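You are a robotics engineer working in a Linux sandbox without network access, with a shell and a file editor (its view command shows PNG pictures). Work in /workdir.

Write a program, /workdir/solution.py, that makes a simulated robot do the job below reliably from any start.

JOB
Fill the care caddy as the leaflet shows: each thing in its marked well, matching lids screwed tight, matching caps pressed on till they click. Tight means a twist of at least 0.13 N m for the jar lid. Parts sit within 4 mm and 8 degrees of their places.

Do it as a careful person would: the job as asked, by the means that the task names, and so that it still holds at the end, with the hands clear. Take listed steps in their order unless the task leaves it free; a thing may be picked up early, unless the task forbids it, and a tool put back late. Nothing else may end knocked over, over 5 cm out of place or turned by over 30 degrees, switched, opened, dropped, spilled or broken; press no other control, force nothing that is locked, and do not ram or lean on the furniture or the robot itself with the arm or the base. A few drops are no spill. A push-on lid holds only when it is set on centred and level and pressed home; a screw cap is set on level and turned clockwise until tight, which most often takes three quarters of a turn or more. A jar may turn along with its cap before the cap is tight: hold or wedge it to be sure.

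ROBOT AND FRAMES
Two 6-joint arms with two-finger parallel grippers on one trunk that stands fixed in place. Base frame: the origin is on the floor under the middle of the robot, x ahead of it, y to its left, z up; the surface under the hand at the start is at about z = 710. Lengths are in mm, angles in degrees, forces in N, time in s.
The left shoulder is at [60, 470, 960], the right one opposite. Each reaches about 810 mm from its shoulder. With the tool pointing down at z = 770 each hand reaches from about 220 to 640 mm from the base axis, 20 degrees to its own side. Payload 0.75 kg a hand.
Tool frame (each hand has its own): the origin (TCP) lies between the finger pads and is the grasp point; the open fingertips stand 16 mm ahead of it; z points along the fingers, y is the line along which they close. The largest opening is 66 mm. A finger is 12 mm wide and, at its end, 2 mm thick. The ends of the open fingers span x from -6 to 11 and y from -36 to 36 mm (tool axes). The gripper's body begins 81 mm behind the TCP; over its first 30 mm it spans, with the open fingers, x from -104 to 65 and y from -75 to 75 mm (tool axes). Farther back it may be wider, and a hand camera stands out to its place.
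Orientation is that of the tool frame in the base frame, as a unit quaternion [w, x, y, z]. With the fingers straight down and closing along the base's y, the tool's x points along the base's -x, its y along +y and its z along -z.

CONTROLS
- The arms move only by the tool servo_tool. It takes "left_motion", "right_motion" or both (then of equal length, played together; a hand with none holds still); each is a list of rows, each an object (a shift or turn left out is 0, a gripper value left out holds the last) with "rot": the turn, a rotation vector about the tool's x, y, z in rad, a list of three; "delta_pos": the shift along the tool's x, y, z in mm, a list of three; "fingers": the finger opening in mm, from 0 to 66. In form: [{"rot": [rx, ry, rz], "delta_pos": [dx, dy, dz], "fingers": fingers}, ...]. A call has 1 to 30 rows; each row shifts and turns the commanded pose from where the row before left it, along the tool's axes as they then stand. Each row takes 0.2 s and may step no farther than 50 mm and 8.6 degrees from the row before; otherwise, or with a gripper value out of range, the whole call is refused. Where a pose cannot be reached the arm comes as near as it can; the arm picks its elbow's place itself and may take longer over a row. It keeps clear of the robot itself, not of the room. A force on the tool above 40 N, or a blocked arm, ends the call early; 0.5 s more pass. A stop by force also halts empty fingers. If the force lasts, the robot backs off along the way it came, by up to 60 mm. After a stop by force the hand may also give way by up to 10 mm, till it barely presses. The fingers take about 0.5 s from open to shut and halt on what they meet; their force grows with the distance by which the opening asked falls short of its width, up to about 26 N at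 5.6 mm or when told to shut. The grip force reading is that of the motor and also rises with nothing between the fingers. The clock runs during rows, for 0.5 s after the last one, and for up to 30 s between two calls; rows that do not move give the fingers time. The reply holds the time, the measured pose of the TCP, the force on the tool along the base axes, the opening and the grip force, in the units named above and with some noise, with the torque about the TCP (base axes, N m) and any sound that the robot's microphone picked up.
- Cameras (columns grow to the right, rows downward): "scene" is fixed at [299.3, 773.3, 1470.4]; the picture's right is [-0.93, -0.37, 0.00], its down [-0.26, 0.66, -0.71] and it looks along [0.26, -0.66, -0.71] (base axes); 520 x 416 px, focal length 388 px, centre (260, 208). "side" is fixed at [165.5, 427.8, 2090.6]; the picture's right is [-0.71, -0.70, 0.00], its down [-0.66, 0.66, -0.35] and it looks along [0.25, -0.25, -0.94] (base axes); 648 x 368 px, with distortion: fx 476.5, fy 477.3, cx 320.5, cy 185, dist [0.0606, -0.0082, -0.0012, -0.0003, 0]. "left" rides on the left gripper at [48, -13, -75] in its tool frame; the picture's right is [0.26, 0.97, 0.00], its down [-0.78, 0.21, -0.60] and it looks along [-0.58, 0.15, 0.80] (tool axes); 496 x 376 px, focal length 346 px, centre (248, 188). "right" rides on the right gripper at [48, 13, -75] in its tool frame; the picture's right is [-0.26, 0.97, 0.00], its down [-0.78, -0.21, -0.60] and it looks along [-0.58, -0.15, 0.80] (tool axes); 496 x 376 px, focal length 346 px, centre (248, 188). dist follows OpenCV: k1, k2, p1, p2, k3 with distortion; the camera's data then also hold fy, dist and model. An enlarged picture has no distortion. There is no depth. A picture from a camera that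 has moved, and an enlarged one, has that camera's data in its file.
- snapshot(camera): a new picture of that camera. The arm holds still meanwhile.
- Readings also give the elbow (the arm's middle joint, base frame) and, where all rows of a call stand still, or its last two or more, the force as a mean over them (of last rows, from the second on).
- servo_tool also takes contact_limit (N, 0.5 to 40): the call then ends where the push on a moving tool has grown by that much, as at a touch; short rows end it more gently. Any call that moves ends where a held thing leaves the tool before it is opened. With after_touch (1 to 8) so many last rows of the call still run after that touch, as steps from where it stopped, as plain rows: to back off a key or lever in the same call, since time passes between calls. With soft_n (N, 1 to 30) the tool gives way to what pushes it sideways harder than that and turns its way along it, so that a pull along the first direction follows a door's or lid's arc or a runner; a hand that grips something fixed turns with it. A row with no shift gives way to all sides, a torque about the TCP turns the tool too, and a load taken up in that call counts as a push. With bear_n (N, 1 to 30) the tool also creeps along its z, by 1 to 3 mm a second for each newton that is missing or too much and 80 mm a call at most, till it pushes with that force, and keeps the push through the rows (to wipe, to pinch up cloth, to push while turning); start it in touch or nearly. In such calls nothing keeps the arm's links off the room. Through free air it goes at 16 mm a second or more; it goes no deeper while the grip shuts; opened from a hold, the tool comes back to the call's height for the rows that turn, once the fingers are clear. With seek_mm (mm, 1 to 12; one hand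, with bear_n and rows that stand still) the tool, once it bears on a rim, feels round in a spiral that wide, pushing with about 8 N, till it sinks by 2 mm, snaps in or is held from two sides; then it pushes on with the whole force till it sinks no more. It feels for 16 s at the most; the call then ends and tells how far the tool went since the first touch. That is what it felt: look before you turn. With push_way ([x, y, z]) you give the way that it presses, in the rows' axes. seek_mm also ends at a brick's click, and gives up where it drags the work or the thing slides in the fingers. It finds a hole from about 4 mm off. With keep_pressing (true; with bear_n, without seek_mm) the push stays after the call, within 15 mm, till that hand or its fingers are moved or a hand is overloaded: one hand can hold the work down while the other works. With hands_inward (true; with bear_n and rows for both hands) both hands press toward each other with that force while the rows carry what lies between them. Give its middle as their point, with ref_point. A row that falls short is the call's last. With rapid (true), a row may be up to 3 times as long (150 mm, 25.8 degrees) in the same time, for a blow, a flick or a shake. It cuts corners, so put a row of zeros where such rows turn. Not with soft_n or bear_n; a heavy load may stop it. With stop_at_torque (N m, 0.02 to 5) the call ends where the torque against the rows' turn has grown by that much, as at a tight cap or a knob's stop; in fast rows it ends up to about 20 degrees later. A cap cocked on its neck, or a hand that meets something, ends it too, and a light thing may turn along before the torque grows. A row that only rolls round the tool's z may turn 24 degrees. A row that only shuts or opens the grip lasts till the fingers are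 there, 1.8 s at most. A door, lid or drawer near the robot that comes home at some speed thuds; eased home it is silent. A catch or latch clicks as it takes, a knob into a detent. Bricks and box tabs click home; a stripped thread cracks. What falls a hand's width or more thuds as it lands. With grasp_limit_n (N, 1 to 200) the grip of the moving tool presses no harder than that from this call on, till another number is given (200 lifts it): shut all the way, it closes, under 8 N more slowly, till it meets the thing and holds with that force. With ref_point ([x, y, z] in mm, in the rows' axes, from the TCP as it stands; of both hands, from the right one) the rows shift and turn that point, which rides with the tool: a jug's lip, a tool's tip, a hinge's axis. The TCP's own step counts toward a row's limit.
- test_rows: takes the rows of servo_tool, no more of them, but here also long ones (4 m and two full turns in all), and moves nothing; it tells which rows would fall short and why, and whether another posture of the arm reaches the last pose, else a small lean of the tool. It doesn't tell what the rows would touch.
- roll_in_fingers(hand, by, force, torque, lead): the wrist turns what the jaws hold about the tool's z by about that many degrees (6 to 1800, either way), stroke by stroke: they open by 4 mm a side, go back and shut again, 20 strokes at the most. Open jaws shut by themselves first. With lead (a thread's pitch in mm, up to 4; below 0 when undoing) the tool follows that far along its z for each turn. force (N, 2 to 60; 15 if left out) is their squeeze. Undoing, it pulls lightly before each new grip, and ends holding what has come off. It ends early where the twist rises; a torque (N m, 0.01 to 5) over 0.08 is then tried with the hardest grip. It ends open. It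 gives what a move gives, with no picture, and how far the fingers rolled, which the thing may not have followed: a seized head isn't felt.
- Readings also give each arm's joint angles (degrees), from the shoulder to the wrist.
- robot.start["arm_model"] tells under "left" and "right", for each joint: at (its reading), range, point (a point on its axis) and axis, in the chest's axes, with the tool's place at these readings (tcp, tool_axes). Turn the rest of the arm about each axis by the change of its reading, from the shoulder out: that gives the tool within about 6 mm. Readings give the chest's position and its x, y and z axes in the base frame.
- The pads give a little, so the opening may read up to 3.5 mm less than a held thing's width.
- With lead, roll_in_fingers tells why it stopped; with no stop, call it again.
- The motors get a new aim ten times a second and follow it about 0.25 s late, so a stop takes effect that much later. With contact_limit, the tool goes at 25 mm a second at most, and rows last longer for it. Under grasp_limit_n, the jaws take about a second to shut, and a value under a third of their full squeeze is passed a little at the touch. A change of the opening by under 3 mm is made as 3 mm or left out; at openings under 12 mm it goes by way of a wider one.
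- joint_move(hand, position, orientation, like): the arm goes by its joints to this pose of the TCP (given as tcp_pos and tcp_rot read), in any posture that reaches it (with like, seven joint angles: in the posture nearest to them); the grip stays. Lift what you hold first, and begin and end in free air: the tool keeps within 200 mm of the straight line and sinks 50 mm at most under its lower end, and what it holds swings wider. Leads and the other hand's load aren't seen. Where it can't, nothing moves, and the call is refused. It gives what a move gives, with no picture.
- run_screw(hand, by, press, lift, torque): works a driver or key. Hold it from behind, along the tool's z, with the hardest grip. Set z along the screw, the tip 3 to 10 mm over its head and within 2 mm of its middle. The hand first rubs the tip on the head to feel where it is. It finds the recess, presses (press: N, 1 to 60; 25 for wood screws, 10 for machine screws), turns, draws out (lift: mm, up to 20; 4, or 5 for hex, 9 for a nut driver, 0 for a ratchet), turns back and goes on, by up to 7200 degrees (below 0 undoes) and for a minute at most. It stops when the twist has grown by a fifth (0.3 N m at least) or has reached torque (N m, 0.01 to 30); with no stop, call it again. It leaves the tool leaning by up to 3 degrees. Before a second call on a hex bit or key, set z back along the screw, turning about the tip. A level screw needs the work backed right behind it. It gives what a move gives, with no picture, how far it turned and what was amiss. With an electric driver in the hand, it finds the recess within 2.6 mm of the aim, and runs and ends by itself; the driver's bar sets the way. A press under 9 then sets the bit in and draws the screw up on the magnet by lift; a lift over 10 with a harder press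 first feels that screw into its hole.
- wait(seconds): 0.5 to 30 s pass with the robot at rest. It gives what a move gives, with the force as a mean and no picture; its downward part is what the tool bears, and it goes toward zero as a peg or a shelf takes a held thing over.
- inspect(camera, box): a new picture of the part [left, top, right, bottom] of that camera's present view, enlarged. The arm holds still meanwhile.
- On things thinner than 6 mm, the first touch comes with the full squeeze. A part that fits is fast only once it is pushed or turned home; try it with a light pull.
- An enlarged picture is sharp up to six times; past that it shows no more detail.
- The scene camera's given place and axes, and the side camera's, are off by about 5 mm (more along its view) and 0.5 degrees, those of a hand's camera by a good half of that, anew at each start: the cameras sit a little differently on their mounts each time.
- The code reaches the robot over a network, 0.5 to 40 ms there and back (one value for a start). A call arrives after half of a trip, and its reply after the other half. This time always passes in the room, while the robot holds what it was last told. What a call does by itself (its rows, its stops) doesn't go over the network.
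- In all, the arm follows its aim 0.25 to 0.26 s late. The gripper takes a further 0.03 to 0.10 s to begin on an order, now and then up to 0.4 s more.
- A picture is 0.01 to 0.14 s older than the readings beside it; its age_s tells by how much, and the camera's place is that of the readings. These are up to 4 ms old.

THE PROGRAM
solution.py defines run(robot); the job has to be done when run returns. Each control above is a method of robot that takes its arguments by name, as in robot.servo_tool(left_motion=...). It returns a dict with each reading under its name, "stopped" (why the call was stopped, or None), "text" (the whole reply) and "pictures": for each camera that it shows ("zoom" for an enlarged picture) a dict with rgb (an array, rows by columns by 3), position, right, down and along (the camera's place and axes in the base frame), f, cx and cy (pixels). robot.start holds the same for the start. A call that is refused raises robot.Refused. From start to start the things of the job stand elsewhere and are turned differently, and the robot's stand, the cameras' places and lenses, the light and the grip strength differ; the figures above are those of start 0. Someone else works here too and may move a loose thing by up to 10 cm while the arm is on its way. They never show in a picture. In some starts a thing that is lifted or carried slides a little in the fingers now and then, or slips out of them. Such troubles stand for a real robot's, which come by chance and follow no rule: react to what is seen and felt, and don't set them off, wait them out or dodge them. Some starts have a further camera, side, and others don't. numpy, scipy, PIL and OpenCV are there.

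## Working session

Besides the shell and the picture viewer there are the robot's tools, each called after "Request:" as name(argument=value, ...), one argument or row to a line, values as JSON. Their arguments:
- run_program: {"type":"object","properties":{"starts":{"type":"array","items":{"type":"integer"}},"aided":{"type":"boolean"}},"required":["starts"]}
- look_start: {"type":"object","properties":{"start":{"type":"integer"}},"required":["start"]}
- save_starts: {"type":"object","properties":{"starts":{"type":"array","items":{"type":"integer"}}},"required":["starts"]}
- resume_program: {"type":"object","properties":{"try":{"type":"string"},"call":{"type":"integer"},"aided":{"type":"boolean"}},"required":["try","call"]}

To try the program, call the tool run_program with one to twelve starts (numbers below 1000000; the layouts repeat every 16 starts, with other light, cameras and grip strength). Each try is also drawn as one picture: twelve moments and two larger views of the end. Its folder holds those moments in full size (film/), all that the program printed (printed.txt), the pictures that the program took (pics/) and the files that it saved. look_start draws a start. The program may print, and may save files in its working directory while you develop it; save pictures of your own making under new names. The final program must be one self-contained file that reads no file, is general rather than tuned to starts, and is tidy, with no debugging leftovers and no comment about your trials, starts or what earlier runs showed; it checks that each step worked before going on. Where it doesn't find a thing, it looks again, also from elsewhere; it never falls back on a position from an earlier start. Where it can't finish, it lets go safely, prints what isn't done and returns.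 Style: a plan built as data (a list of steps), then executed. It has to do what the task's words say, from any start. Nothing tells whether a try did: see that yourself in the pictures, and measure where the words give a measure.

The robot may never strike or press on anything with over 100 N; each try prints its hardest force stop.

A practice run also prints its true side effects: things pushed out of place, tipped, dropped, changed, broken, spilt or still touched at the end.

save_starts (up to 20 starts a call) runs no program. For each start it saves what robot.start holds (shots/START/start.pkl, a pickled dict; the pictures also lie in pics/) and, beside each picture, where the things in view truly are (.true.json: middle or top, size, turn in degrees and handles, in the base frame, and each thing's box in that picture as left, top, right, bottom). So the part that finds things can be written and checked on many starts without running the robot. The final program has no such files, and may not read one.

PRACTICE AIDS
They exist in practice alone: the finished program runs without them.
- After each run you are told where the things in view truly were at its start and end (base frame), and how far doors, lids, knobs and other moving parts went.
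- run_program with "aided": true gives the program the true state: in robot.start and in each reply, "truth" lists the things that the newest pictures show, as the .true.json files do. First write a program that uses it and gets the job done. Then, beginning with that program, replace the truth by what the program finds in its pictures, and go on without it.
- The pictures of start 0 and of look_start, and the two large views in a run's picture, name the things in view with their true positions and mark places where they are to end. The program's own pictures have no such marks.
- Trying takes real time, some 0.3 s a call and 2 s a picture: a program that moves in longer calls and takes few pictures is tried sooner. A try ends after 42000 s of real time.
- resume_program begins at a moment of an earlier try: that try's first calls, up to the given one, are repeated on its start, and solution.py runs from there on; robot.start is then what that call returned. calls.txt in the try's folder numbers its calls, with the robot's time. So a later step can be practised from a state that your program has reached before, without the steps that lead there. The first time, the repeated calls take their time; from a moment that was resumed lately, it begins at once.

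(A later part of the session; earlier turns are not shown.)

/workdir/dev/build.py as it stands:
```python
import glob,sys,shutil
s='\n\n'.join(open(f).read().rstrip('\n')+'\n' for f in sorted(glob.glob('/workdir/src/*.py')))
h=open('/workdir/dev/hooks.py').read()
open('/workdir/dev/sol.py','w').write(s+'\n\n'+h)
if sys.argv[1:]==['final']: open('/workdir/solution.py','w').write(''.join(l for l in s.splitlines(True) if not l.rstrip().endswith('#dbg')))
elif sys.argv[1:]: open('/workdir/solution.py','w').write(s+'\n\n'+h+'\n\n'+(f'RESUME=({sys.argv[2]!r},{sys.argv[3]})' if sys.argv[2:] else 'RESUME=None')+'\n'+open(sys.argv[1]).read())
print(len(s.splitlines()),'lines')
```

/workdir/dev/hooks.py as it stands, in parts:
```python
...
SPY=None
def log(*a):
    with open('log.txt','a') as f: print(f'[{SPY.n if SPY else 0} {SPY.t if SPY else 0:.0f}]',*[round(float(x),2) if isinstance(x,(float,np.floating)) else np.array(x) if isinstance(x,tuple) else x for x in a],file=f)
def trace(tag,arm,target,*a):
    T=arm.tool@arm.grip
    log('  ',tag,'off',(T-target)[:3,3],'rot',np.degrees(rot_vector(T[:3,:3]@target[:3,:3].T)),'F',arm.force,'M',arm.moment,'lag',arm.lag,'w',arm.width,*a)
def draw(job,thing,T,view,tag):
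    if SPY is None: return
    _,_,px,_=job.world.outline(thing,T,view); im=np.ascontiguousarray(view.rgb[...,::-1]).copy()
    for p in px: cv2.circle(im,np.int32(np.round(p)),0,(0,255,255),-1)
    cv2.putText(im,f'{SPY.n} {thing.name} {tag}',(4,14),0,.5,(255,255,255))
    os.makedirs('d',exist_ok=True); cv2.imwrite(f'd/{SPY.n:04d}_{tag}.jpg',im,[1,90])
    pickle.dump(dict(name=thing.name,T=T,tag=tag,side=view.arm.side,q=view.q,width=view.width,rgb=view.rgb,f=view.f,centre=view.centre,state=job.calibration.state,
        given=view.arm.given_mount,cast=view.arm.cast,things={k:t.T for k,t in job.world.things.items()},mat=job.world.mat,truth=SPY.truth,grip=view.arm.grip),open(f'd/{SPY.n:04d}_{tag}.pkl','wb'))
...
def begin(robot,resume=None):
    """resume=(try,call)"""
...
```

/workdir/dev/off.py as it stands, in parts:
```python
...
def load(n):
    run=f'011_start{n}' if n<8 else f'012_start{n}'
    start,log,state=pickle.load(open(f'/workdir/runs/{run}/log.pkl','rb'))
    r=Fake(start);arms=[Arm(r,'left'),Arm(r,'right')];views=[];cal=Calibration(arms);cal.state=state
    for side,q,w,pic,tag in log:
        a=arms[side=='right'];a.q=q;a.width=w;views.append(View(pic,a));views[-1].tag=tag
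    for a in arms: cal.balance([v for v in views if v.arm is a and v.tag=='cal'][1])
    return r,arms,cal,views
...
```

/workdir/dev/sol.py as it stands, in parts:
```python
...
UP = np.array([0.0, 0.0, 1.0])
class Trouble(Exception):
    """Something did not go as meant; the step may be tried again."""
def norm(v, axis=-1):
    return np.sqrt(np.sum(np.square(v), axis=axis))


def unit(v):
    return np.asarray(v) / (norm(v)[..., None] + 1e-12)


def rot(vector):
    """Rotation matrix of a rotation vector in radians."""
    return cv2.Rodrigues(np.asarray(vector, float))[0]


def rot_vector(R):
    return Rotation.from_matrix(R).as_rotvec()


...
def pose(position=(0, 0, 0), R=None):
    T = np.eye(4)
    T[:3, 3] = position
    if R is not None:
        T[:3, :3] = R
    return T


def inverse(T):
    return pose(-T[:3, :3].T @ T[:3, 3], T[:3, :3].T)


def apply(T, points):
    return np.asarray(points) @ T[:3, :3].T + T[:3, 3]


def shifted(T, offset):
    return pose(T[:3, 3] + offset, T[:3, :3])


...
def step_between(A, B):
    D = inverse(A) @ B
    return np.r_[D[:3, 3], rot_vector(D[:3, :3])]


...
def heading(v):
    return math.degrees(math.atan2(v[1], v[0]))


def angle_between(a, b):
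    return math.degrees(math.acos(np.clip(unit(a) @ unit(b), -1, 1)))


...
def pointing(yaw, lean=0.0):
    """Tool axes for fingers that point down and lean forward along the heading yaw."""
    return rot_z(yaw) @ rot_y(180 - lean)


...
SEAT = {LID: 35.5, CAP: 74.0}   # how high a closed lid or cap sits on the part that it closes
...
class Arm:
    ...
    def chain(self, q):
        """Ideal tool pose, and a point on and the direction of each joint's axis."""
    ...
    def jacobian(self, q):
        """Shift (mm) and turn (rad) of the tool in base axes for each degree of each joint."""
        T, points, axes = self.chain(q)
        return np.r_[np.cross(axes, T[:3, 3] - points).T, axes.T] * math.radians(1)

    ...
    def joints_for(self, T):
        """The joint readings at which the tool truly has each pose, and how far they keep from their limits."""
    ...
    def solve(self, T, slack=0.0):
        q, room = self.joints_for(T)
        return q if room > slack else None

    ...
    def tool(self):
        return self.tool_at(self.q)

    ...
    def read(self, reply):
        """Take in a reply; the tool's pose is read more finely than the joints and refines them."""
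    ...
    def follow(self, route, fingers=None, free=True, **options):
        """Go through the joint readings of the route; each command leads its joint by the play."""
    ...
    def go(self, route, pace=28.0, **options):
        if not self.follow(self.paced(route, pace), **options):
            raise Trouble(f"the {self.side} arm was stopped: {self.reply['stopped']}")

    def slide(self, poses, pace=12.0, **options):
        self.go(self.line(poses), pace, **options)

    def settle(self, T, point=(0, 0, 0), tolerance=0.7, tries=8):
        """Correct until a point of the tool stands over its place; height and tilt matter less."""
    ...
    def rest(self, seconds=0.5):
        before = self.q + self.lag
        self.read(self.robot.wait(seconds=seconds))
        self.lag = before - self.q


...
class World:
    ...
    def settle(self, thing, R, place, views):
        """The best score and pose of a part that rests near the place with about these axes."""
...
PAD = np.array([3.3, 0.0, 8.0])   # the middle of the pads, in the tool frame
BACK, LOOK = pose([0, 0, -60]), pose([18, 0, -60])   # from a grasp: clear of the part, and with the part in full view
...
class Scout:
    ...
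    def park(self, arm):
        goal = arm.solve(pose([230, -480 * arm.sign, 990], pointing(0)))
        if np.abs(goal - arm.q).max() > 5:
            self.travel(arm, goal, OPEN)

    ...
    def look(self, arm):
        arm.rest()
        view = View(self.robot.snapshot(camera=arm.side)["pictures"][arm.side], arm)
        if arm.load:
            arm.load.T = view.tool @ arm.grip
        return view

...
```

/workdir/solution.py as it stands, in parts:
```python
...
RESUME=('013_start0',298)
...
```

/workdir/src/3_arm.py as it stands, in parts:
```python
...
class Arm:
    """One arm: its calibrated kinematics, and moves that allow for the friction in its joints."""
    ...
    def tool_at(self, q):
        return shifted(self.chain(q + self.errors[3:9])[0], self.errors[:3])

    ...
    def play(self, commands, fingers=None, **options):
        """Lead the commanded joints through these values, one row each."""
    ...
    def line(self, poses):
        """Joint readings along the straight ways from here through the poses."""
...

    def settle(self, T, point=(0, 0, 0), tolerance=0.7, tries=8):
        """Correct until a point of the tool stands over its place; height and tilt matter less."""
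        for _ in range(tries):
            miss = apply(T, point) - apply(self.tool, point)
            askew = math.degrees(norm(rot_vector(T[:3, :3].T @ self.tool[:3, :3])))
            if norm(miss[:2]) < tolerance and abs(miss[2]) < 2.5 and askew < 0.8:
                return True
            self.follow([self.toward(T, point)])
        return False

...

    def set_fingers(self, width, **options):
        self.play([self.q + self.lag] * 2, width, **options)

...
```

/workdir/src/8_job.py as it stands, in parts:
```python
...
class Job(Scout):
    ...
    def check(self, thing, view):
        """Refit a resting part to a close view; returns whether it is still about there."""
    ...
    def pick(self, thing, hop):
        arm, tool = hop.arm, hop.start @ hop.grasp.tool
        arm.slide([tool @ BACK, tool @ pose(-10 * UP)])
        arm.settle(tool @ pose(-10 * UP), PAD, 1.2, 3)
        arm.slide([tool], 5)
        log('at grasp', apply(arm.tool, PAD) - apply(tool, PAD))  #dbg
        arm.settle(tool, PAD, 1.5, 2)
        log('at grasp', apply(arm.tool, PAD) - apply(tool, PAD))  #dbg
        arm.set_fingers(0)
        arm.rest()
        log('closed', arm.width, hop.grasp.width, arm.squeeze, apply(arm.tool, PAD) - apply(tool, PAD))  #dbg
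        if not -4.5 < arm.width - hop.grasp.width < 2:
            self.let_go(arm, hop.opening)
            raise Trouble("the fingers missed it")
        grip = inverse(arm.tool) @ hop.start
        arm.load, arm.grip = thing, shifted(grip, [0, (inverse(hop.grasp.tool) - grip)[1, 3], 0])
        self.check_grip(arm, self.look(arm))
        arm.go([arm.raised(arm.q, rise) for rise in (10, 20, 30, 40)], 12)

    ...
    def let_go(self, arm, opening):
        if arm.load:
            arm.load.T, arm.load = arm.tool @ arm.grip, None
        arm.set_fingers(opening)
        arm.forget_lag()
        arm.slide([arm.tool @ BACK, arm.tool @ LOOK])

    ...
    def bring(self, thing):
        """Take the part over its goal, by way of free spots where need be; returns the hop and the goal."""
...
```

```bash
cd /workdir && cat > dev/e6.py <<'E'
def taus(a):
    T,pts,ax=a.chain(a.q);t=-np.cross(ax,pts[3]-pts)@a.force/1000;t[3:]=-ax[3:]@a.moment
    return t
def run(robot):
    job=begin(robot);a=job.arms[1];job.park(job.arms[0])
    q0=np.array([44.79,48,48.89,3.1,80,-43.59]);a.go(np.linspace(a.q,q0,9)[1:]);a.rest()
    C=a.chain(a.q+a.lag)[0];T0=a.chain(a.q)[0];qs=a.q.copy();rad=unit((C[:3,3]-a.shoulder)*[1,1,0]);tan=np.cross(UP,rad);B=np.c_[rad,tan,UP];C0=C.copy();rec=[]
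    def to(N,tag,n=1):
        nonlocal C
        s=step_between(C,N)/n;C=N
        a.read(SPY.servo_tool(right_motion=[{'delta_pos':s[:3].tolist(),'rot':s[3:].tolist()}]*n));T=a.chain(a.q)[0]
        rec.append((tag,(C-C0)[:3,3]@B,(T-T0)[:3,3]@B,a.joints_for(C)[0]-qs,a.q-qs,taus(a)))
    for k in range(6): to(C,'zero')
    for s in [1]*10+[-1]*10: to(shifted(C,-0.7*s*rad),'rad')
    for s in [1]*10+[-1]*10: to(shifted(C,0.7*s*tan),'tan')
    for s in [1]*10+[-1]*10: to(shifted(C,-2*s*UP),'z')
    for s in [1]*8+[-1]*8:
        q=a.joints_for(C)[0];q[4]+=0.2*s;to(a.chain(q)[0],'wrist')
    for k in range(3):
        for s in (1,-1): to(shifted(C,-20*s*UP),'z20',5)
    pickle.dump(rec,open('rec.pkl','wb'))
    for r in rec: log(*r)
E
python3 dev/build.py dev/e6.py
```

```text
1529 lines
```

Request:
run_program(
  starts=[0],
)

```text
start 0: the program ran to its end; ended at 77 s after 91 calls; force stops 0; side effects: none; picture: runs/016_start0/film.png
truly, at the start (base frame, mm): care caddy middle [514.0, 50.0, 730.0], turned -90.0 degrees; cleaner bottle middle [594.0, 350.0, 763.0], turned -90.0 degrees; protector bottle middle [620.0, 262.0, 763.0], turned -124.0 degrees; freshener bottle middle [532.0, 365.0, 763.0], turned -152.0 degrees; paint dauber middle [600.0, -275.0, 755.0], turned -90.0 degrees; paint dauber middle [607.0, -181.0, 755.0], turned -156.0 degrees; paint dauber middle [600.0, -330.0, 755.0], turned -90.0 degrees; paint dauber middle [509.0, -378.0, 749.0], turned -8.0 degrees; soft sneaker brush middle [437.0, 252.0, 736.0], turned -3.0 degrees; medium sneaker brush middle [298.0, 307.0, 730.0], turned 123.0 degrees; stiff sneaker brush middle [393.0, 456.0, 736.0], turned -81.0 degrees; cream jar middle [538.0, -250.0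, 738.0], turned -90.0 degrees; cream jar middle [538.0, -325.0, 738.0], turned -90.0 degrees; cream jar middle [270.0, -138.0, 732.0], turned -57.0 degrees; suede eraser middle [349.0, -260.0, 733.0], turned -147.0 degrees; spray cap middle [526.0, 441.0, 729.0], turned -143.0 degrees
truly, at the end (base frame, mm): care caddy middle [514.0, 50.0, 730.0], turned -90.0 degrees; cleaner bottle middle [594.0, 350.0, 763.0], turned -90.0 degrees; protector bottle middle [620.0, 262.0, 763.0], turned -124.0 degrees; freshener bottle middle [532.0, 365.0, 763.0], turned -152.0 degrees; paint dauber middle [600.0, -275.0, 755.0], turned -90.0 degrees; paint dauber middle [607.0, -181.0, 755.0], turned -156.0 degrees; paint dauber middle [600.0, -330.0, 755.0], turned -90.0 degrees; paint dauber middle [509.0, -378.0, 749.0], turned -8.0 degrees; soft sneaker brush middle [437.0, 252.0, 736.0], turned -3.0 degrees; medium sneaker brush middle [298.0, 307.0, 730.0], turned 123.0 degrees; stiff sneaker brush middle [393.0, 456.0, 736.0], turned -81.0 degrees; cream jar middle [538.0, -250.0, 738.0], turned -90.0 degrees; cream jar middle [538.0, -325.0, 738.0], turned -90.0 degrees; cream jar middle [270.0, -138.0, 732.0], turned -57.0 degrees; suede eraser middle [349.0, -260.0, 733.0], turned -147.0 degrees; spray cap middle [526.0, 441.0, 729.0], turned -143.0 degrees
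```

```bash
cd /workdir && python3 - <<'E'
import pickle,numpy as np
f=lambda v:' '.join(f'{x:5.2f}' for x in v)
for t,c,m,qc,q,tau in pickle.load(open('runs/016_start0/rec.pkl','rb')): print(f'{t:5}',' '.join(f'{x:5.1f}' for x in c),'|',' '.join(f'{x:5.1f}' for x in m),'| lag',f((qc-q)[:5]),'| q',f(q[:5]),'| tau',f(tau[[0,1,2,4]]))
E
```

```text
zero    0.0   0.0   0.0 |   0.1   0.1   0.0 | lag  0.03  0.46  0.22  0.20 -0.39 | q  0.01  0.03 -0.06  0.00  0.03 | tau  0.05  1.59 -0.98  0.12
zero    0.0   0.0   0.0 |   0.2   0.1   0.0 | lag  0.02  0.45  0.22  0.20 -0.39 | q  0.01  0.03 -0.07  0.00  0.02 | tau  0.17  1.54 -0.93  0.12
zero    0.0   0.0   0.0 |   0.3   0.2   0.1 | lag  0.01  0.47  0.23  0.23 -0.36 | q  0.03  0.02 -0.07 -0.04 -0.00 | tau  0.33  1.55 -0.88  0.08
zero    0.0   0.0   0.0 |   0.4   0.2   0.1 | lag  0.01  0.44  0.27  0.23 -0.36 | q  0.03  0.05 -0.11 -0.03 -0.00 | tau  0.21  1.52 -0.81  0.10
zero    0.0   0.0   0.0 |   0.5   0.3   0.1 | lag -0.00  0.41  0.33  0.23 -0.39 | q  0.04  0.08 -0.17 -0.03  0.03 | tau  0.05  1.37 -0.84  0.11
zero    0.0   0.0   0.0 |   0.7   0.3   0.1 | lag  0.02  0.40  0.35  0.18 -0.34 | q  0.02  0.09 -0.19  0.02 -0.03 | tau  0.08  1.18 -0.86  0.10
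rad    -0.7  -0.0   0.0 |   0.7   0.3   0.2 | lag  0.01  0.19  0.77  0.19 -0.54 | q  0.02  0.08 -0.20  0.02 -0.02 | tau  0.16  1.30 -0.72  0.07
rad    -1.4  -0.0   0.0 |   1.3   0.3  -0.9 | lag -0.00 -0.09  1.07  0.20 -0.42 | q  0.04  0.14 -0.09  0.00 -0.34 | tau -0.07 -0.38  0.73 -0.14
rad    -2.1  -0.0   0.0 |  -0.0   0.3  -3.3 | lag  0.00 -0.30  1.03  0.19 -0.47 | q  0.03  0.15  0.36  0.01 -0.47 | tau -0.11 -0.59  0.83 -0.11
rad    -2.8  -0.0   0.0 |  -1.6   0.3  -7.4 | lag  0.01 -0.56  0.74  0.20 -0.26 | q  0.03  0.20  1.04  0.01 -0.87 | tau  0.11 -1.81  0.70 -0.17
rad    -3.5  -0.0   0.0 |  -2.9   0.2  -9.9 | lag -0.00 -0.77  0.66  0.24 -0.23 | q  0.03  0.19  1.52 -0.03 -1.09 | tau  0.23 -1.73  0.99 -0.10
rad    -4.2  -0.0   0.0 |  -2.9   0.3 -10.0 | lag -0.01 -0.98  1.04  0.24 -0.41 | q  0.04  0.20  1.53 -0.03 -1.09 | tau -0.33 -1.92  0.86 -0.11
rad    -4.9  -0.0   0.0 |  -4.8   0.5 -13.0 | lag -0.03 -1.08  0.63  0.25 -0.21 | q  0.06  0.09  2.32 -0.04 -1.48 | tau  0.07 -3.23  0.50 -0.14
rad    -5.6  -0.0   0.0 |  -4.8   0.5 -12.9 | lag -0.04 -1.27  1.02  0.26 -0.39 | q  0.06  0.08  2.32 -0.04 -1.47 | tau -0.09 -3.23  0.38 -0.11
rad    -6.3  -0.0   0.0 |  -6.1   0.7 -11.5 | lag -0.06 -0.91  0.61  0.29 -0.24 | q  0.08 -0.48  3.11 -0.07 -1.81 | tau  0.35 -2.82  0.82 -0.13
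rad    -7.0  -0.0   0.0 |  -6.7   0.6 -12.5 | lag -0.05 -1.05  0.67  0.26 -0.23 | q  0.07 -0.55  3.43 -0.04 -1.99 | tau  0.11 -2.38  0.93 -0.14
rad    -6.3  -0.0   0.0 |  -6.9   0.6 -12.4 | lag -0.04 -0.80  0.23  0.26 -0.04 | q  0.07 -0.59  3.49 -0.04 -2.00 | tau  0.25 -2.80 -0.40  0.11
rad    -5.6  -0.0   0.0 |  -7.7   0.6 -12.4 | lag -0.04 -0.58 -0.18  0.26 -0.06 | q  0.07 -0.61  3.52 -0.04 -1.80 | tau -0.11 -1.60 -1.21  0.12
rad    -4.9  -0.0   0.0 |  -7.3   0.9 -11.1 | lag -0.07 -0.34 -0.39  0.25 -0.01 | q  0.09 -0.65  3.34 -0.03 -1.68 | tau  0.85 -1.59 -1.60  0.15
rad    -4.2  -0.0   0.0 |  -6.3   0.9  -9.0 | lag -0.06 -0.10 -0.43  0.24  0.01 | q  0.09 -0.68  3.00 -0.03 -1.51 | tau -0.02 -0.27 -1.13  0.09
rad    -3.5  -0.0   0.0 |  -5.1   0.9  -6.1 | lag -0.06  0.13 -0.32  0.24 -0.11 | q  0.09 -0.71  2.49 -0.03 -1.21 | tau  0.27  0.45 -1.13  0.11
rad    -2.8  -0.0   0.0 |  -3.4   0.9  -2.6 | lag -0.07  0.33 -0.03  0.26 -0.24 | q  0.10 -0.70  1.81 -0.05 -0.89 | tau -0.17  1.19 -1.03  0.09
rad    -2.1  -0.0   0.0 |  -3.3   1.0  -2.5 | lag -0.08  0.54 -0.41  0.25 -0.04 | q  0.12 -0.70  1.79 -0.04 -0.90 | tau  0.59  1.37 -0.90  0.14
rad    -1.4  -0.0   0.0 |  -2.0   1.1  -1.0 | lag -0.07  0.59 -0.21  0.21 -0.14 | q  0.11 -0.53  1.19 -0.00 -0.61 | tau  0.16  0.98 -1.40  0.11
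rad    -0.7  -0.0   0.0 |  -1.1   1.0  -0.7 | lag -0.07  0.53 -0.05  0.21 -0.25 | q  0.10 -0.26  0.62 -0.00 -0.31 | tau  0.28  1.47 -1.05  0.10
rad     0.0   0.0   0.0 |  -1.0   1.1  -0.6 | lag -0.07  0.76 -0.46  0.20 -0.05 | q  0.11 -0.27  0.61 -0.00 -0.31 | tau -0.12  1.44 -1.14  0.12
tan     0.0   0.7   0.0 |  -1.0   1.1  -0.2 | lag -0.01  0.74 -0.35  0.20 -0.15 | q  0.11 -0.25  0.51 -0.00 -0.22 | tau  0.12  1.83 -0.92  0.12
tan     0.0   1.4   0.0 |  -0.3   1.2  -0.4 | lag  0.05  0.60 -0.13  0.23 -0.16 | q  0.13 -0.12  0.30 -0.04 -0.22 | tau  0.35  1.67 -1.10  0.11
tan     0.0   2.1   0.0 |  -0.2   1.2  -0.3 | lag  0.12  0.57 -0.05  0.23 -0.20 | q  0.13 -0.09  0.23 -0.04 -0.19 | tau  0.54  1.34 -0.56  0.05
tan     0.0   2.8   0.0 |  -0.1   2.3  -0.2 | lag  0.07  0.53  0.04  0.23 -0.29 | q  0.25 -0.06  0.14 -0.04 -0.11 | tau  0.09  1.73 -0.63 -0.05
tan     0.0   3.5   0.0 |  -0.0   2.5  -0.2 | lag  0.12  0.52  0.07  0.24 -0.28 | q  0.27 -0.05  0.13 -0.06 -0.12 | tau  0.40  1.56 -0.25 -0.10
tan     0.0   4.2   0.0 |   0.3   3.7  -0.4 | lag  0.09  0.48  0.10  0.20 -0.20 | q  0.37 -0.01  0.09 -0.01 -0.21 | tau  0.32  0.86  0.11 -0.10
tan     0.0   4.9   0.0 |   0.3   4.0  -0.4 | lag  0.14  0.47  0.11  0.19 -0.21 | q  0.40 -0.01  0.09 -0.00 -0.21 | tau  0.63  1.01 -0.03  0.04
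tan     0.0   5.6   0.0 |   0.3   5.4  -0.4 | lag  0.05  0.47  0.11  0.21 -0.22 | q  0.55 -0.01  0.10 -0.03 -0.20 | tau  0.64  1.34 -0.65  0.16
tan     0.0   6.3   0.0 |   0.4   5.7  -0.3 | lag  0.08  0.43  0.22  0.23 -0.29 | q  0.59  0.03 -0.01 -0.05 -0.13 | tau  0.55  0.86  0.21 -0.11
tan     0.0   7.0   0.0 |   0.5   6.0  -0.4 | lag  0.13  0.44  0.18  0.22 -0.25 | q  0.62  0.03  0.03 -0.05 -0.18 | tau  0.55  0.61  0.14 -0.12
tan     0.0   6.3   0.0 |   0.3   5.8  -0.6 | lag  0.08  0.43  0.15  0.23 -0.26 | q  0.60  0.03  0.06 -0.05 -0.17 | tau  0.23  0.67  0.03 -0.13
tan     0.0   5.6   0.0 |   0.2   5.9  -0.7 | lag -0.00  0.46  0.09  0.23 -0.22 | q  0.61  0.01  0.12 -0.05 -0.20 | tau  0.20  0.95 -0.63  0.07
tan     0.0   4.9   0.0 |   0.3   5.9  -0.7 | lag -0.08  0.43  0.14  0.23 -0.24 | q  0.61  0.04  0.06 -0.05 -0.18 | tau  0.03  0.57 -0.04 -0.06
tan     0.0   4.2   0.0 |   0.2   5.9  -0.7 | lag -0.14  0.44  0.13  0.23 -0.24 | q  0.61  0.03  0.07 -0.05 -0.17 | tau -0.16  0.33 -1.05  0.13
tan     0.0   3.5   0.0 |   0.3   5.9  -0.7 | lag -0.22  0.43  0.13  0.24 -0.23 | q  0.61  0.04  0.06 -0.05 -0.18 | tau  0.16  1.10 -0.72  0.12
tan     0.0   2.8   0.0 |   0.3   5.9  -0.7 | lag -0.28  0.42  0.17  0.24 -0.26 | q  0.61  0.06  0.02 -0.05 -0.14 | tau -0.30  0.86 -0.13 -0.05
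tan     0.0   2.1   0.0 |   0.3   5.9  -0.7 | lag -0.35  0.42  0.16  0.24 -0.25 | q  0.61  0.06  0.02 -0.05 -0.14 | tau -0.85  1.35  0.24 -0.04
tan     0.0   1.4   0.0 |   0.1   5.8  -0.7 | lag -0.42  0.44  0.13  0.25 -0.27 | q  0.60  0.04  0.04 -0.05 -0.11 | tau  0.24  1.64 -0.56  0.12
tan     0.0   0.7   0.0 |   0.2   5.7  -0.7 | lag -0.48  0.42  0.16  0.25 -0.27 | q  0.59  0.07  0.01 -0.05 -0.10 | tau -0.13  0.78  0.13 -0.09
tan     0.0   0.0   0.0 |   1.0   5.5  -0.5 | lag -0.54  0.40  0.22  0.25 -0.11 | q  0.57  0.08 -0.06 -0.05 -0.25 | tau -0.51  0.59  0.71 -0.14
z       0.0   0.0  -2.0 |   1.2   5.3  -0.7 | lag -0.51  0.50  0.37  0.25 -0.29 | q  0.55  0.07  0.01 -0.04 -0.39 | tau -0.04  1.02  0.63 -0.11
z       0.0   0.0  -4.0 |   1.2   5.1  -2.2 | lag -0.49  0.45  0.58  0.25 -0.50 | q  0.53  0.21  0.03 -0.05 -0.48 | tau  0.09  1.63 -0.24 -0.04
z       0.0   0.0  -6.0 |   2.1   4.8  -3.1 | lag -0.47  0.49  0.71  0.27 -0.43 | q  0.50  0.26  0.12 -0.06 -0.86 | tau -0.27  0.97  1.13 -0.14
z       0.0   0.0  -8.0 |   2.2   5.1  -4.2 | lag -0.48  0.51  0.84  0.22 -0.58 | q  0.52  0.33  0.20 -0.01 -1.01 | tau -0.17  2.01  0.78 -0.11
z       0.0   0.0 -10.0 |   3.0   5.0  -6.9 | lag -0.49  0.37  0.97  0.25 -0.47 | q  0.52  0.56  0.27 -0.03 -1.43 | tau -0.55  1.49  1.12 -0.11
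z       0.0   0.0 -12.0 |   2.7   4.8  -8.4 | lag -0.47  0.51  0.80  0.27 -0.40 | q  0.51  0.52  0.64 -0.05 -1.79 | tau  0.09  1.01  1.00 -0.11
z       0.0   0.0 -14.0 |   3.1   4.8  -9.4 | lag -0.47  0.58  0.84  0.27 -0.40 | q  0.50  0.54  0.80 -0.04 -2.09 | tau -0.31  1.33  1.03 -0.12
z       0.0   0.0 -16.0 |   3.1   4.9 -12.4 | lag -0.48  0.38  1.05  0.26 -0.55 | q  0.51  0.85  0.79 -0.04 -2.23 | tau -0.08  1.11  0.39 -0.06
z       0.0   0.0 -18.0 |   3.2   4.7 -14.0 | lag -0.46  0.47  0.95  0.27 -0.46 | q  0.50  0.87  1.07 -0.04 -2.62 | tau -0.35  1.89  1.35 -0.14
z       0.0   0.0 -20.0 |   3.4   4.6 -14.9 | lag -0.45  0.55  1.00  0.27 -0.54 | q  0.49  0.89  1.20 -0.04 -2.82 | tau -0.68  1.52  0.97 -0.14
z       0.0   0.0 -18.0 |   3.3   4.6 -15.1 | lag -0.45  0.43  0.82  0.27 -0.24 | q  0.49  0.91  1.20 -0.04 -2.83 | tau  0.36  1.18  0.90  0.08
z       0.0   0.0 -16.0 |   1.9   4.7 -15.2 | lag -0.46  0.37  0.54  0.26 -0.29 | q  0.49  0.87  1.30 -0.03 -2.49 | tau -0.37  1.34 -0.06  0.11
z       0.0   0.0 -14.0 |   1.2   4.7 -15.3 | lag -0.45  0.25  0.36  0.27 -0.19 | q  0.49  0.88  1.29 -0.04 -2.30 | tau -0.29  0.62 -0.01  0.09
z       0.0   0.0 -12.0 |   0.6   4.7 -15.4 | lag -0.46  0.15  0.16  0.26 -0.07 | q  0.50  0.88  1.29 -0.04 -2.12 | tau -0.60 -0.25 -0.33  0.14
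z       0.0   0.0 -10.0 |  -0.6   4.6 -15.3 | lag -0.44  0.06 -0.05  0.26 -0.09 | q  0.48  0.87  1.29 -0.04 -1.80 | tau -0.73 -0.05 -0.76  0.14
z       0.0   0.0  -8.0 |  -1.3   4.5 -15.3 | lag -0.43 -0.04 -0.22  0.26 -0.05 | q  0.47  0.88  1.26 -0.05 -1.54 | tau -0.12 -1.15 -0.81  0.13
z       0.0   0.0  -6.0 |  -2.3   4.6 -14.9 | lag -0.44 -0.10 -0.41  0.25 -0.07 | q  0.47  0.85  1.24 -0.04 -1.21 | tau -0.34 -0.95 -1.51  0.12
z       0.0   0.0  -4.0 |  -2.2   4.5 -14.4 | lag -0.43 -0.22 -0.46  0.25  0.08 | q  0.47  0.88  1.07 -0.04 -1.07 | tau -0.25 -1.29 -1.24  0.09
z       0.0   0.0  -2.0 |  -3.1   4.4 -13.8 | lag -0.42 -0.28 -0.63  0.25  0.04 | q  0.45  0.85  1.02 -0.05 -0.71 | tau  0.19 -1.77 -1.68  0.10
z       0.0   0.0   0.0 |  -2.0   4.5 -10.4 | lag -0.43 -0.33 -0.26  0.24 -0.06 | q  0.46  0.82  0.42 -0.04 -0.30 | tau  0.15 -0.53 -1.09  0.09
wrist  -0.7   0.0  -0.0 |  -1.7   4.5 -10.2 | lag -0.43 -0.31 -0.27  0.24  0.22 | q  0.46  0.80  0.43 -0.04 -0.39 | tau  0.29 -1.86 -0.20 -0.12
wrist  -1.4   0.0  -0.0 |  -1.6   4.4 -10.1 | lag -0.42 -0.31 -0.26  0.24  0.43 | q  0.46  0.80  0.42 -0.05 -0.39 | tau -0.43 -1.56 -0.17  0.11
wrist  -2.1   0.1  -0.1 |  -1.7   4.3 -10.0 | lag -0.41 -0.29 -0.27  0.23  0.61 | q  0.44  0.78  0.42 -0.03 -0.38 | tau -0.55 -1.71 -0.16  0.15
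wrist  -2.8   0.1  -0.1 |  -4.0   4.7 -10.6 | lag -0.39 -0.31 -0.34  0.08  0.24 | q  0.42  0.80  0.50  0.12  0.20 | tau -0.32 -1.06 -0.83  0.12
wrist  -3.5   0.1  -0.1 |  -4.5   4.7 -10.5 | lag -0.38 -0.31 -0.32  0.09  0.27 | q  0.42  0.80  0.48  0.11  0.37 | tau -0.44 -1.20 -0.78  0.09
wrist  -4.2   0.1  -0.1 |  -4.5   4.7 -10.3 | lag -0.38 -0.29 -0.32  0.09  0.46 | q  0.42  0.78  0.48  0.11  0.38 | tau -0.35 -1.83  0.05 -0.09
wrist  -4.9   0.1  -0.1 |  -4.5   4.7 -10.2 | lag -0.37 -0.28 -0.32  0.03  0.65 | q  0.40  0.77  0.48  0.17  0.38 | tau  0.17 -1.89  0.38  0.03
wrist  -5.6   0.2  -0.1 |  -7.7   4.4  -9.2 | lag -0.37 -0.21 -0.25  0.14 -0.18 | q  0.40  0.70  0.41  0.06  1.41 | tau -0.01 -0.58 -1.32  0.11
wrist  -4.9   0.1  -0.1 |  -6.6   4.5  -9.0 | lag -0.40 -0.24 -0.16  0.19 -0.15 | q  0.44  0.73  0.32  0.01  1.18 | tau  0.36 -1.08 -0.36 -0.11
wrist  -4.2   0.1  -0.1 |  -5.5   4.1  -8.8 | lag -0.37 -0.24 -0.12  0.20 -0.10 | q  0.41  0.73  0.28 -0.01  0.93 | tau -0.52 -1.38 -0.50 -0.10
wrist  -3.5   0.1  -0.1 |  -5.4   4.2  -8.7 | lag -0.37 -0.24 -0.10  0.20 -0.28 | q  0.41  0.73  0.26 -0.00  0.92 | tau  0.00 -1.15 -0.38 -0.11
wrist  -2.8   0.1  -0.1 |  -4.2   4.0  -8.0 | lag -0.37 -0.23  0.01  0.25 -0.28 | q  0.41  0.72  0.15 -0.05  0.71 | tau -0.28 -1.57 -0.53 -0.15
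wrist  -2.1   0.1  -0.1 |  -2.5   3.8  -7.8 | lag -0.37 -0.21  0.01  0.29  0.00 | q  0.41  0.70  0.15 -0.10  0.23 | tau  0.17 -0.94  0.45 -0.09
wrist  -1.4   0.0  -0.0 |  -2.3   3.7  -7.8 | lag -0.37 -0.18 -0.05  0.30 -0.09 | q  0.40  0.67  0.21 -0.10  0.13 | tau -0.13 -0.76 -1.19  0.12
wrist  -0.7   0.0  -0.0 |  -0.5   4.0  -7.1 | lag -0.39 -0.22  0.15  0.29  0.02 | q  0.43  0.71  0.01 -0.09 -0.18 | tau -0.34 -1.54  0.56 -0.10
wrist   0.0  -0.0  -0.0 |  -0.6   3.7  -8.1 | lag -0.37 -0.21 -0.05  0.29  0.04 | q  0.41  0.70  0.21 -0.09 -0.41 | tau -0.48 -1.10 -0.30  0.02
z20     0.0  -0.0 -20.0 |   2.3   3.7 -18.4 | lag -0.36  0.67  0.11  0.28  0.22 | q  0.40  0.78  2.10 -0.05 -3.58 | tau -0.03  1.33  1.37 -0.12
z20     0.0  -0.0  -0.0 |  -2.2   3.7 -10.6 | lag -0.35 -0.19 -0.58  0.24  0.20 | q  0.38  0.68  0.74 -0.04 -0.57 | tau -0.05 -0.98 -1.34  0.12
z20     0.0  -0.0 -20.0 |   1.9   3.7 -19.0 | lag -0.37  0.64  0.05  0.28  0.18 | q  0.40  0.80  2.15 -0.04 -3.54 | tau -0.15  0.94  1.22 -0.10
z20     0.0  -0.0  -0.0 |  -2.9   3.5 -12.5 | lag -0.33 -0.20 -0.93  0.24  0.42 | q  0.37  0.69  1.09 -0.04 -0.79 | tau  0.20 -1.08 -1.26  0.12
z20     0.0  -0.0 -20.0 |   3.5   3.4 -16.2 | lag -0.33  0.63  0.60  0.29 -0.06 | q  0.37  0.81  1.61 -0.06 -3.31 | tau  0.28  1.50  0.92 -0.13
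z20     0.0  -0.0  -0.0 |  -2.6   3.5 -12.6 | lag -0.33 -0.25 -0.84  0.24  0.43 | q  0.37  0.74  1.00 -0.04 -0.79 | tau -0.56 -1.70 -1.48  0.15
```

```bash
cd /workdir && cat > dev/e7.py <<'E'
def toward(a,T,point,w,damp,gain):
    now=a.tool;J=a.jacobian(a.q);J[:3]+=np.cross(J[3:].T,now[:3,:3]@point).T
    miss=np.r_[apply(T,point)-apply(now,point),rot_vector(T[:3,:3]@now[:3,:3].T)];miss[:2]*=gain
    w=np.array(w);J,miss=J*w[:,None],miss*w
    return a.q+np.linalg.solve(J.T@J+np.diag(damp),J.T@miss)
def run(robot):
    job=begin(robot);rng=np.random.default_rng(int(abs(robot.start['left_tcp_pos'][0])*10));rec=[]
    for a in job.arms: job.park(a)
    for a in job.arms:
        for trial in range(9):
            while True:
                p=np.array([rng.uniform(450,570),-a.sign*rng.uniform(0,170),880]);lean=rng.uniform(0,35)
                T=pose(p,pointing(heading(p-a.shoulder)+rng.uniform(-30,30),lean));q=a.solve(T,12)
                if q is not None and a.solve(shifted(T,40*UP),5) is not None and a.solve(shifted(T,-20*UP),5) is not None: break
            foot=T[:3,:3].T@(-40*UP)
            err=lambda:apply(a.tool,foot)-apply(T,foot)
            for v in rng.permutation(6):
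                qh=a.solve(shifted(T,25*UP));a.go([qh+rng.normal(0,3,6)*[1,0,0,1,1,3]+[0,-4,3,0,0,0]]);a.go([qh]);E=[];n0=SPY.n
                if v==0:
                    a.slide([shifted(T,7*UP)]);a.settle(shifted(T,7*UP),foot);E.append(err());a.slide([shifted(T,-2*UP)],4);E.append(err())
                else:
                    a.slide([shifted(T,14*UP)]);E.append(err())
                    for k in range(14):
                        G=shifted(T,(err()[2]-4)*UP)
                        if v==1: a.follow([a.toward(G,foot)])
                        if v==2: a.follow([toward(a,G,foot,[3,3,1,60,60,150],[20,.1,20,.1,.1,.1],1)])
                        if v==3: a.follow([toward(a,G,foot,[3,3,1,100,100,150],[5,.1,5,.1,.1,.1],.6)])
                        if v>=4:
                            d=np.r_[-err()[:2]*(.7 if v==4 else 1),-4];R=a.chain(a.q)[0][:3,:3]
                            a.read(SPY.servo_tool(**{a.side+'_motion':[{'delta_pos':(R.T@d).tolist()}]}))
                        E.append(err())
                        if err()[2]<-6: break
                rec.append((v,np.array(E),SPY.n-n0,angle_between(a.tool[:3,2],T[:3,2]),q,unit((p-a.shoulder)*[1,1,0])))
        job.park(a)
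    pickle.dump(rec,open('rec.pkl','wb'))
E
python3 dev/build.py dev/e7.py
cat > dev/t21.py <<'E'
import pickle,glob,sys,numpy as np
R=[r for f in glob.glob(f'/workdir/runs/{sys.argv[1]}_*/rec.pkl') for r in pickle.load(open(f,'rb'))]
for v in sorted({r[0] for r in R}):
    e=[];rad=[];tan=[]
    for r in R:
        if r[0]!=v: continue
        E=r[1];k=np.argmax(E[:,2]<0) if (E[:,2]<0).any() else -1
        s=np.clip(E[k-1,2]/(E[k-1,2]-E[k,2]),0,1);x=E[k-1]+s*(E[k]-E[k-1]);e.append(np.hypot(*x[:2]));rad.append(x@r[5]);tan.append(np.cross(r[5],x)[2])
    print(v,len(e),'pct50/75/90/max',np.round(np.percentile(e,[50,75,90,100]),2),'rad',round(np.mean(rad),2),round(np.std(rad),2),'tan',round(np.std(tan),2),'calls',round(np.mean([r[2] for r in R if r[0]==v]),1),'tilt',np.round(np.percentile([r[3] for r in R if r[0]==v],[50,95]),2))
E
```

```text
1529 lines
```

Request:
run_program(
  starts=[0,1,2],
)

```text
start 0: the program ran to its end; ended at 849 s after 926 calls; force stops 0; side effects: none; picture: runs/017_start0/film.png
truly, at the start (base frame, mm): care caddy middle [514.0, 50.0, 730.0], turned -90.0 degrees; cleaner bottle middle [594.0, 350.0, 763.0], turned -90.0 degrees; protector bottle middle [620.0, 262.0, 763.0], turned -124.0 degrees; freshener bottle middle [532.0, 365.0, 763.0], turned -152.0 degrees; paint dauber middle [600.0, -275.0, 755.0], turned -90.0 degrees; paint dauber middle [607.0, -181.0, 755.0], turned -156.0 degrees; paint dauber middle [600.0, -330.0, 755.0], turned -90.0 degrees; paint dauber middle [509.0, -378.0, 749.0], turned -8.0 degrees; soft sneaker brush middle [437.0, 252.0, 736.0], turned -3.0 degrees; medium sneaker brush middle [298.0, 307.0, 730.0], turned 123.0 degrees; stiff sneaker brush middle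 [393.0, 456.0, 736.0], turned -81.0 degrees; cream jar middle [538.0, -250.0, 738.0], turned -90.0 degrees; cream jar middle [538.0, -325.0, 738.0], turned -90.0 degrees; cream jar middle [270.0, -138.0, 732.0], turned -57.0 degrees; suede eraser middle [349.0, -260.0, 733.0], turned -147.0 degrees; spray cap middle [526.0, 441.0, 729.0], turned -143.0 degrees
truly, at the end (base frame, mm): care caddy middle [514.0, 50.0, 730.0], turned -90.0 degrees; cleaner bottle middle [594.0, 350.0, 763.0], turned -90.0 degrees; protector bottle middle [620.0, 262.0, 763.0], turned -124.0 degrees; freshener bottle middle [532.0, 365.0, 763.0], turned -152.0 degrees; paint dauber middle [600.0, -275.0, 755.0], turned -90.0 degrees; paint dauber middle [607.0, -181.0, 755.0], turned -156.0 degrees; paint dauber middle [600.0, -330.0, 755.0], turned -90.0 degrees; paint dauber middle [509.0, -378.0, 749.0], turned -8.0 degrees; soft sneaker brush middle [437.0, 252.0, 736.0], turned -3.0 degrees; medium sneaker brush middle [298.0, 307.0, 730.0], turned 123.0 degrees; stiff sneaker brush middle [393.0, 456.0, 736.0], turned -81.0 degrees; cream jar middle [538.0, -250.0, 738.0], turned -90.0 degrees; cream jar middle [538.0, -325.0, 738.0], turned -90.0 degrees; cream jar middle [270.0, -138.0, 732.0], turned -57.0 degrees; suede eraser middle [349.0, -260.0, 733.0], turned -147.0 degrees; spray cap middle [526.0, 441.0, 729.0], turned -143.0 degrees

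start 1: the program ran to its end; ended at 844 s after 929 calls; force stops 0; side effects: none; picture: runs/017_start1/film.png
truly, at the start (base frame, mm): care caddy middle [461.0, -13.0, 730.0], turned 175.0 degrees; cleaner bottle middle [591.0, 291.0, 763.0], turned 68.0 degrees; protector bottle middle [576.0, 141.0, 763.0], turned 39.0 degrees; freshener bottle middle [381.0, 167.0, 763.0], turned -173.0 degrees; paint dauber middle [600.0, -375.0, 755.0], turned -90.0 degrees; paint dauber middle [600.0, -265.0, 755.0], turned -90.0 degrees; paint dauber middle [600.0, -430.0, 755.0], turned -90.0 degrees; paint dauber middle [600.0, -320.0, 755.0], turned -90.0 degrees; soft sneaker brush middle [515.0, 408.0, 723.0], turned -13.0 degrees; medium sneaker brush middle [320.0, 354.0, 723.0], turned 97.0 degrees; stiff sneaker brush middle [354.0, 257.0, 734.0], turned -31.0 degrees; cream jar middle [509.0, -322.0, 738.0], turned -143.0 degrees; cream jar middle [602.0, -209.0, 738.0], turned 83.0 degrees; cream jar middle [239.0, -225.0, 732.0], turned -66.0 degrees; suede eraser middle [443.0, -352.0, 735.0], turned 53.0 degrees; spray cap middle [502.0, 300.0, 729.0], turned 58.0 degrees
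truly, at the end (base frame, mm): care caddy middle [461.0, -13.0, 730.0], turned 175.0 degrees; cleaner bottle middle [591.0, 291.0, 763.0], turned 68.0 degrees; protector bottle middle [576.0, 141.0, 763.0], turned 39.0 degrees; freshener bottle middle [381.0, 167.0, 763.0], turned -173.0 degrees; paint dauber middle [600.0, -375.0, 755.0], turned -90.0 degrees; paint dauber middle [600.0, -265.0, 755.0], turned -90.0 degrees; paint dauber middle [600.0, -430.0, 755.0], turned -90.0 degrees; paint dauber middle [600.0, -320.0, 755.0], turned -90.0 degrees; soft sneaker brush middle [515.0, 408.0, 723.0], turned -13.0 degrees; medium sneaker brush middle [320.0, 354.0, 723.0], turned 97.0 degrees; stiff sneaker brush middle [354.0, 257.0, 734.0], turned -31.0 degrees; cream jar middle [509.0, -322.0, 738.0], turned -143.0 degrees; cream jar middle [602.0, -209.0, 738.0], turned 83.0 degrees; cream jar middle [239.0, -225.0, 732.0], turned -66.0 degrees; suede eraser middle [443.0, -352.0, 735.0], turned 53.0 degrees; spray cap middle [502.0, 300.0, 729.0], turned 58.0 degrees

start 2: the program ran to its end; ended at 872 s after 946 calls; force stops 0; side effects: none; picture: runs/017_start2/film.png
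truly, at the start (base frame, mm): care caddy middle [514.0, 0.0, 730.0], turned -90.0 degrees; cleaner bottle middle [594.0, 300.0, 763.0], turned -90.0 degrees; protector bottle middle [476.0, 297.0, 763.0], turned -121.0 degrees; freshener bottle middle [574.0, 352.0, 763.0], turned -172.0 degrees; paint dauber middle [600.0, -325.0, 755.0], turned -90.0 degrees; paint dauber middle [562.0, -215.0, 755.0], turned -179.0 degrees; paint dauber middle [600.0, -380.0, 755.0], turned -90.0 degrees; paint dauber middle [524.0, -247.0, 755.0], turned 20.0 degrees; soft sneaker brush middle [437.0, 230.0, 736.0], turned 0.0 degrees; medium sneaker brush middle [457.0, 419.0, 735.0], turned -27.0 degrees; stiff sneaker brush middle [319.0, 275.0, 730.0], turned -133.0 degrees; cream jar middle [538.0, -300.0, 738.0], turned -90.0 degrees; cream jar middle [508.0, -376.0, 738.0], turned -143.0 degrees; cream jar middle [355.0, -102.0, 736.0], turned -177.0 degrees; suede eraser middle [461.0, -270.0, 735.0], turned 180.0 degrees; spray cap middle [527.0, 370.0, 729.0], turned -90.0 degrees
truly, at the end (base frame, mm): care caddy middle [514.0, 0.0, 730.0], turned -90.0 degrees; cleaner bottle middle [594.0, 300.0, 763.0], turned -90.0 degrees; protector bottle middle [476.0, 297.0, 763.0], turned -121.0 degrees; freshener bottle middle [574.0, 352.0, 763.0], turned -172.0 degrees; paint dauber middle [600.0, -325.0, 755.0], turned -90.0 degrees; paint dauber middle [562.0, -215.0, 755.0], turned -179.0 degrees; paint dauber middle [600.0, -380.0, 755.0], turned -90.0 degrees; paint dauber middle [524.0, -247.0, 755.0], turned 20.0 degrees; soft sneaker brush middle [437.0, 230.0, 736.0], turned 0.0 degrees; medium sneaker brush middle [457.0, 419.0, 735.0], turned -27.0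 degrees; stiff sneaker brush middle [319.0, 275.0, 730.0], turned -133.0 degrees; cream jar middle [538.0, -300.0, 738.0], turned -90.0 degrees; cream jar middle [508.0, -376.0, 738.0], turned -143.0 degrees; cream jar middle [355.0, -102.0, 736.0], turned -177.0 degrees; suede eraser middle [461.0, -270.0, 735.0], turned 180.0 degrees; spray cap middle [527.0, 370.0, 729.0], turned -90.0 degrees
```

```bash
cd /workdir && python3 dev/t21.py 017
```

```text
0 54 pct50/75/90/max [1.01 1.59 1.96 3.72] rad 0.37 1.11 tan 0.7 calls 6.9 tilt [0.29 0.7 ]
1 54 pct50/75/90/max [1.07 1.41 1.88 2.26] rad -0.13 0.74 tan 0.97 calls 7.0 tilt [0.19 0.47]
2 54 pct50/75/90/max [0.77 1.2  1.75 2.86] rad -0.6 0.78 tan 0.46 calls 5.8 tilt [1.17 1.72]
3 54 pct50/75/90/max [0.99 1.47 1.91 2.57] rad -0.24 0.99 tan 0.69 calls 5.9 tilt [0.92 1.48]
4 54 pct50/75/90/max [1.08 1.46 1.72 2.25] rad 0.08 0.6 tan 1.03 calls 7.1 tilt [0.45 0.95]
5 54 pct50/75/90/max [0.92 1.38 1.54 2.63] rad 0.01 0.67 tan 0.88 calls 7.1 tilt [0.41 0.76]
```

```bash
cd /workdir
python3 - <<'E'
p='/workdir/src/3_arm.py';s=open(p).read()
a=s.index("    def settle(self");b=s.index("    def set_fingers(self")
s=s[:a]+'''    def miss(self, T, point):
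        """How far a point of the tool lies from where pose T would put it."""
        return apply(self.tool, point) - apply(T, point)

    def steer(self, T, point, down, gain=1.0):
        """One short step down, which also brings the tool's point over its place in T, and its axes in line."""
        turn = rot_vector(T[:3, :3] @ self.tool[:3, :3].T)
        turn *= gain * max(1 - math.radians(0.4) / (norm(turn) + 1e-9), 0)
        command = self.tool_at(self.q + self.lag)
        here = apply(command, point)
        there = here + np.r_[-gain * np.clip(self.miss(T, point)[:2], -4, 4), -down]
        command = pose(there, rot(turn)) @ pose(-here) @ command
        if not self.play([self.joints_for(command)[0]]):
            raise Trouble(f"the {self.side} arm was stopped: {self.reply['stopped']}")

    def sink(self, T, point, floor=-12.0):
        """Come down toward pose T step by step; returns whether the tool came to bear on something above the floor."""
        idle = self.force[2]
        for _ in range(20):
            height = self.miss(T, point)[2]
            if height < floor + 1:
                break
            self.steer(T, point, min(4, height - floor + 0.5))
            log('      sink', self.miss(T, point), self.force[2], idle)  #dbg
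            if self.force[2] > max(idle, 2.5) + 3.5:
                return True
        return False

    def ease(self):
        """Stop pushing, so that the hand does not jump when it lets go."""
        self.play([self.q])

'''+s[b:]
open(p,'w').write(s)
E
cat > dev/e8.py <<'E'
def run(robot):
    job=begin(robot,RESUME)
    for name in ('green cap','orange cap','pink cap'):
        cap=job.world.things[name]
        hop,target=job.bring(cap);arm=hop.arm
        tool,foot=target@inverse(arm.grip),arm.grip[:3,3]
        arm.slide([shifted(tool,34*UP)]);trace('over',arm,target)
        arm.sink(tool,foot,-6);trace('on',arm,target)
        for k in range(16):
            arm.steer(tool,foot,2.5);trace('press',arm,target,[l for l in arm.reply['text'].splitlines() if not l.startswith(('left','right','chest','time'))],[k for k in arm.reply if not k.startswith(('left','right','chest','time'))] if k==0 else '')
            if arm.force[2]>30: break
        draw(job,cap,arm.tool@arm.grip,job.look(arm),'on')
        arm.ease();trace('eased',arm,target)
        job.let_go(arm,40)
        cap.T=target;v=job.look(arm);job.check(cap,v);cap.done=True
E
python3 - <<'E'
p='/workdir/src/8_job.py';s=open(p).read()
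a=s.index("        arm.slide([tool @ BACK");b=s.index("        arm.set_fingers(0)")
s=s[:a]+'''        arm.slide([tool @ BACK, tool @ pose(-14 * UP)])
        for back in (9, 5, 2, 0):
            aim = tool @ pose(-back * UP)
            arm.steer(aim, PAD, arm.miss(aim, PAD)[2])
            log('at grasp', arm.miss(aim, PAD), arm.force[2])  #dbg
'''+s[b:]
open(p,'w').write(s)
E
python3 dev/build.py dev/e8.py 015_start0 670
```

```text
1540 lines
```

Request:
resume_program(
  try="015_start0",
  call=670,
  aided=true,
)

```text
start 0: the program crashed; ended at 918 s after 47 calls; force stops 0; side effects: care cleaner cap is still touched; picture: runs/018_start0/film.png
truly, at the start (base frame, mm): care caddy middle [514.0, 50.0, 730.0], turned -90.0 degrees; cleaner bottle middle [594.0, 350.0, 763.0], turned -90.0 degrees; protector bottle middle [620.0, 262.0, 763.0], turned -124.0 degrees; freshener bottle middle [532.0, 365.0, 763.0], turned -152.0 degrees; paint dauber middle [600.0, -275.0, 755.0], turned -90.0 degrees; paint dauber middle [607.0, -181.0, 755.0], turned -156.0 degrees; paint dauber middle [600.0, -330.0, 755.0], turned -90.0 degrees; paint dauber middle [509.0, -378.0, 749.0], turned -8.0 degrees; soft sneaker brush middle [437.0, 252.0, 736.0], turned -3.0 degrees; medium sneaker brush middle [298.0, 307.0, 730.0], turned 123.0 degrees; stiff sneaker brush middle [393.0, 456.0, 736.0], turned -81.0 degrees; cream jar middle [538.0, -250.0, 738.0], turned -90.0 degrees; cream jar middle [538.0, -325.0, 738.0], turned -90.0 degrees; cream jar middle [270.0, -138.0, 732.0], turned -57.0 degrees; suede eraser middle [349.0, -260.0, 733.0], turned -147.0 degrees; spray cap middle [526.0, 441.0, 729.0], turned -143.0 degrees
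truly, at the end (base frame, mm): care caddy middle [515.0, 50.0, 730.0], turned -90.0 degrees; cleaner bottle middle [586.0, 177.0, 771.0], turned -106.0 degrees; protector bottle middle [586.0, 120.0, 771.0], turned -129.0 degrees; freshener bottle middle [586.0, 61.0, 771.0], turned -54.0 degrees; paint dauber middle [585.0, 11.0, 763.0], turned -16.0 degrees; paint dauber middle [585.0, -24.0, 763.0], turned -137.0 degrees; paint dauber middle [585.0, -60.0, 763.0], turned -59.0 degrees; paint dauber middle [585.0, -96.0, 763.0], turned 41.0 degrees; soft sneaker brush middle [525.0, 157.0, 744.0], turned -90.0 degrees; medium sneaker brush middle [524.0, 49.0, 744.0], turned -90.0 degrees; stiff sneaker brush middle [525.0, -59.0, 744.0], turned -90.0 degrees; cream jar middle [464.0, 171.0, 746.0], turned 1.0 degrees; cream jar middle [464.0, 97.0, 746.0], turned 0.0 degrees; cream jar middle [464.0, 23.0, 746.0], turned -90.0 degrees; suede eraser middle [463.0, -62.0, 743.0], turned -90.0 degrees; spray cap middle [586.0, 177.0, 811.0], turned -167.0 degrees
Traceback (most recent call last):
  File "solution.py", line 1611, in run
    arm.ease();trace('eased',arm,target)
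    ~~~~~~~~^^
  File "solution.py", line 504, in ease
    self.play([self.q])
    ~~~~~~~~~^^^^^^^^^^
  File "solution.py", line 1592, in _spy_play
    ok=_play(self,commands,fingers,**o)
  File "solution.py", line 417, in play
    self.read(self.robot.servo_tool(**{self.side + "_motion": rows}, **options))
              ~~~~~~~~~~~~~~~~~~~~~^^^^^^^^^^^^^^^^^^^^^^^^^^^^^^^^^^^^^^^^^^^^
  File "solution.py", line 1550, in call
    rep=getattr(s.r,name)(**kw); s.n+=1
Refused: row 1 steps farther than a row can; nothing moved
```

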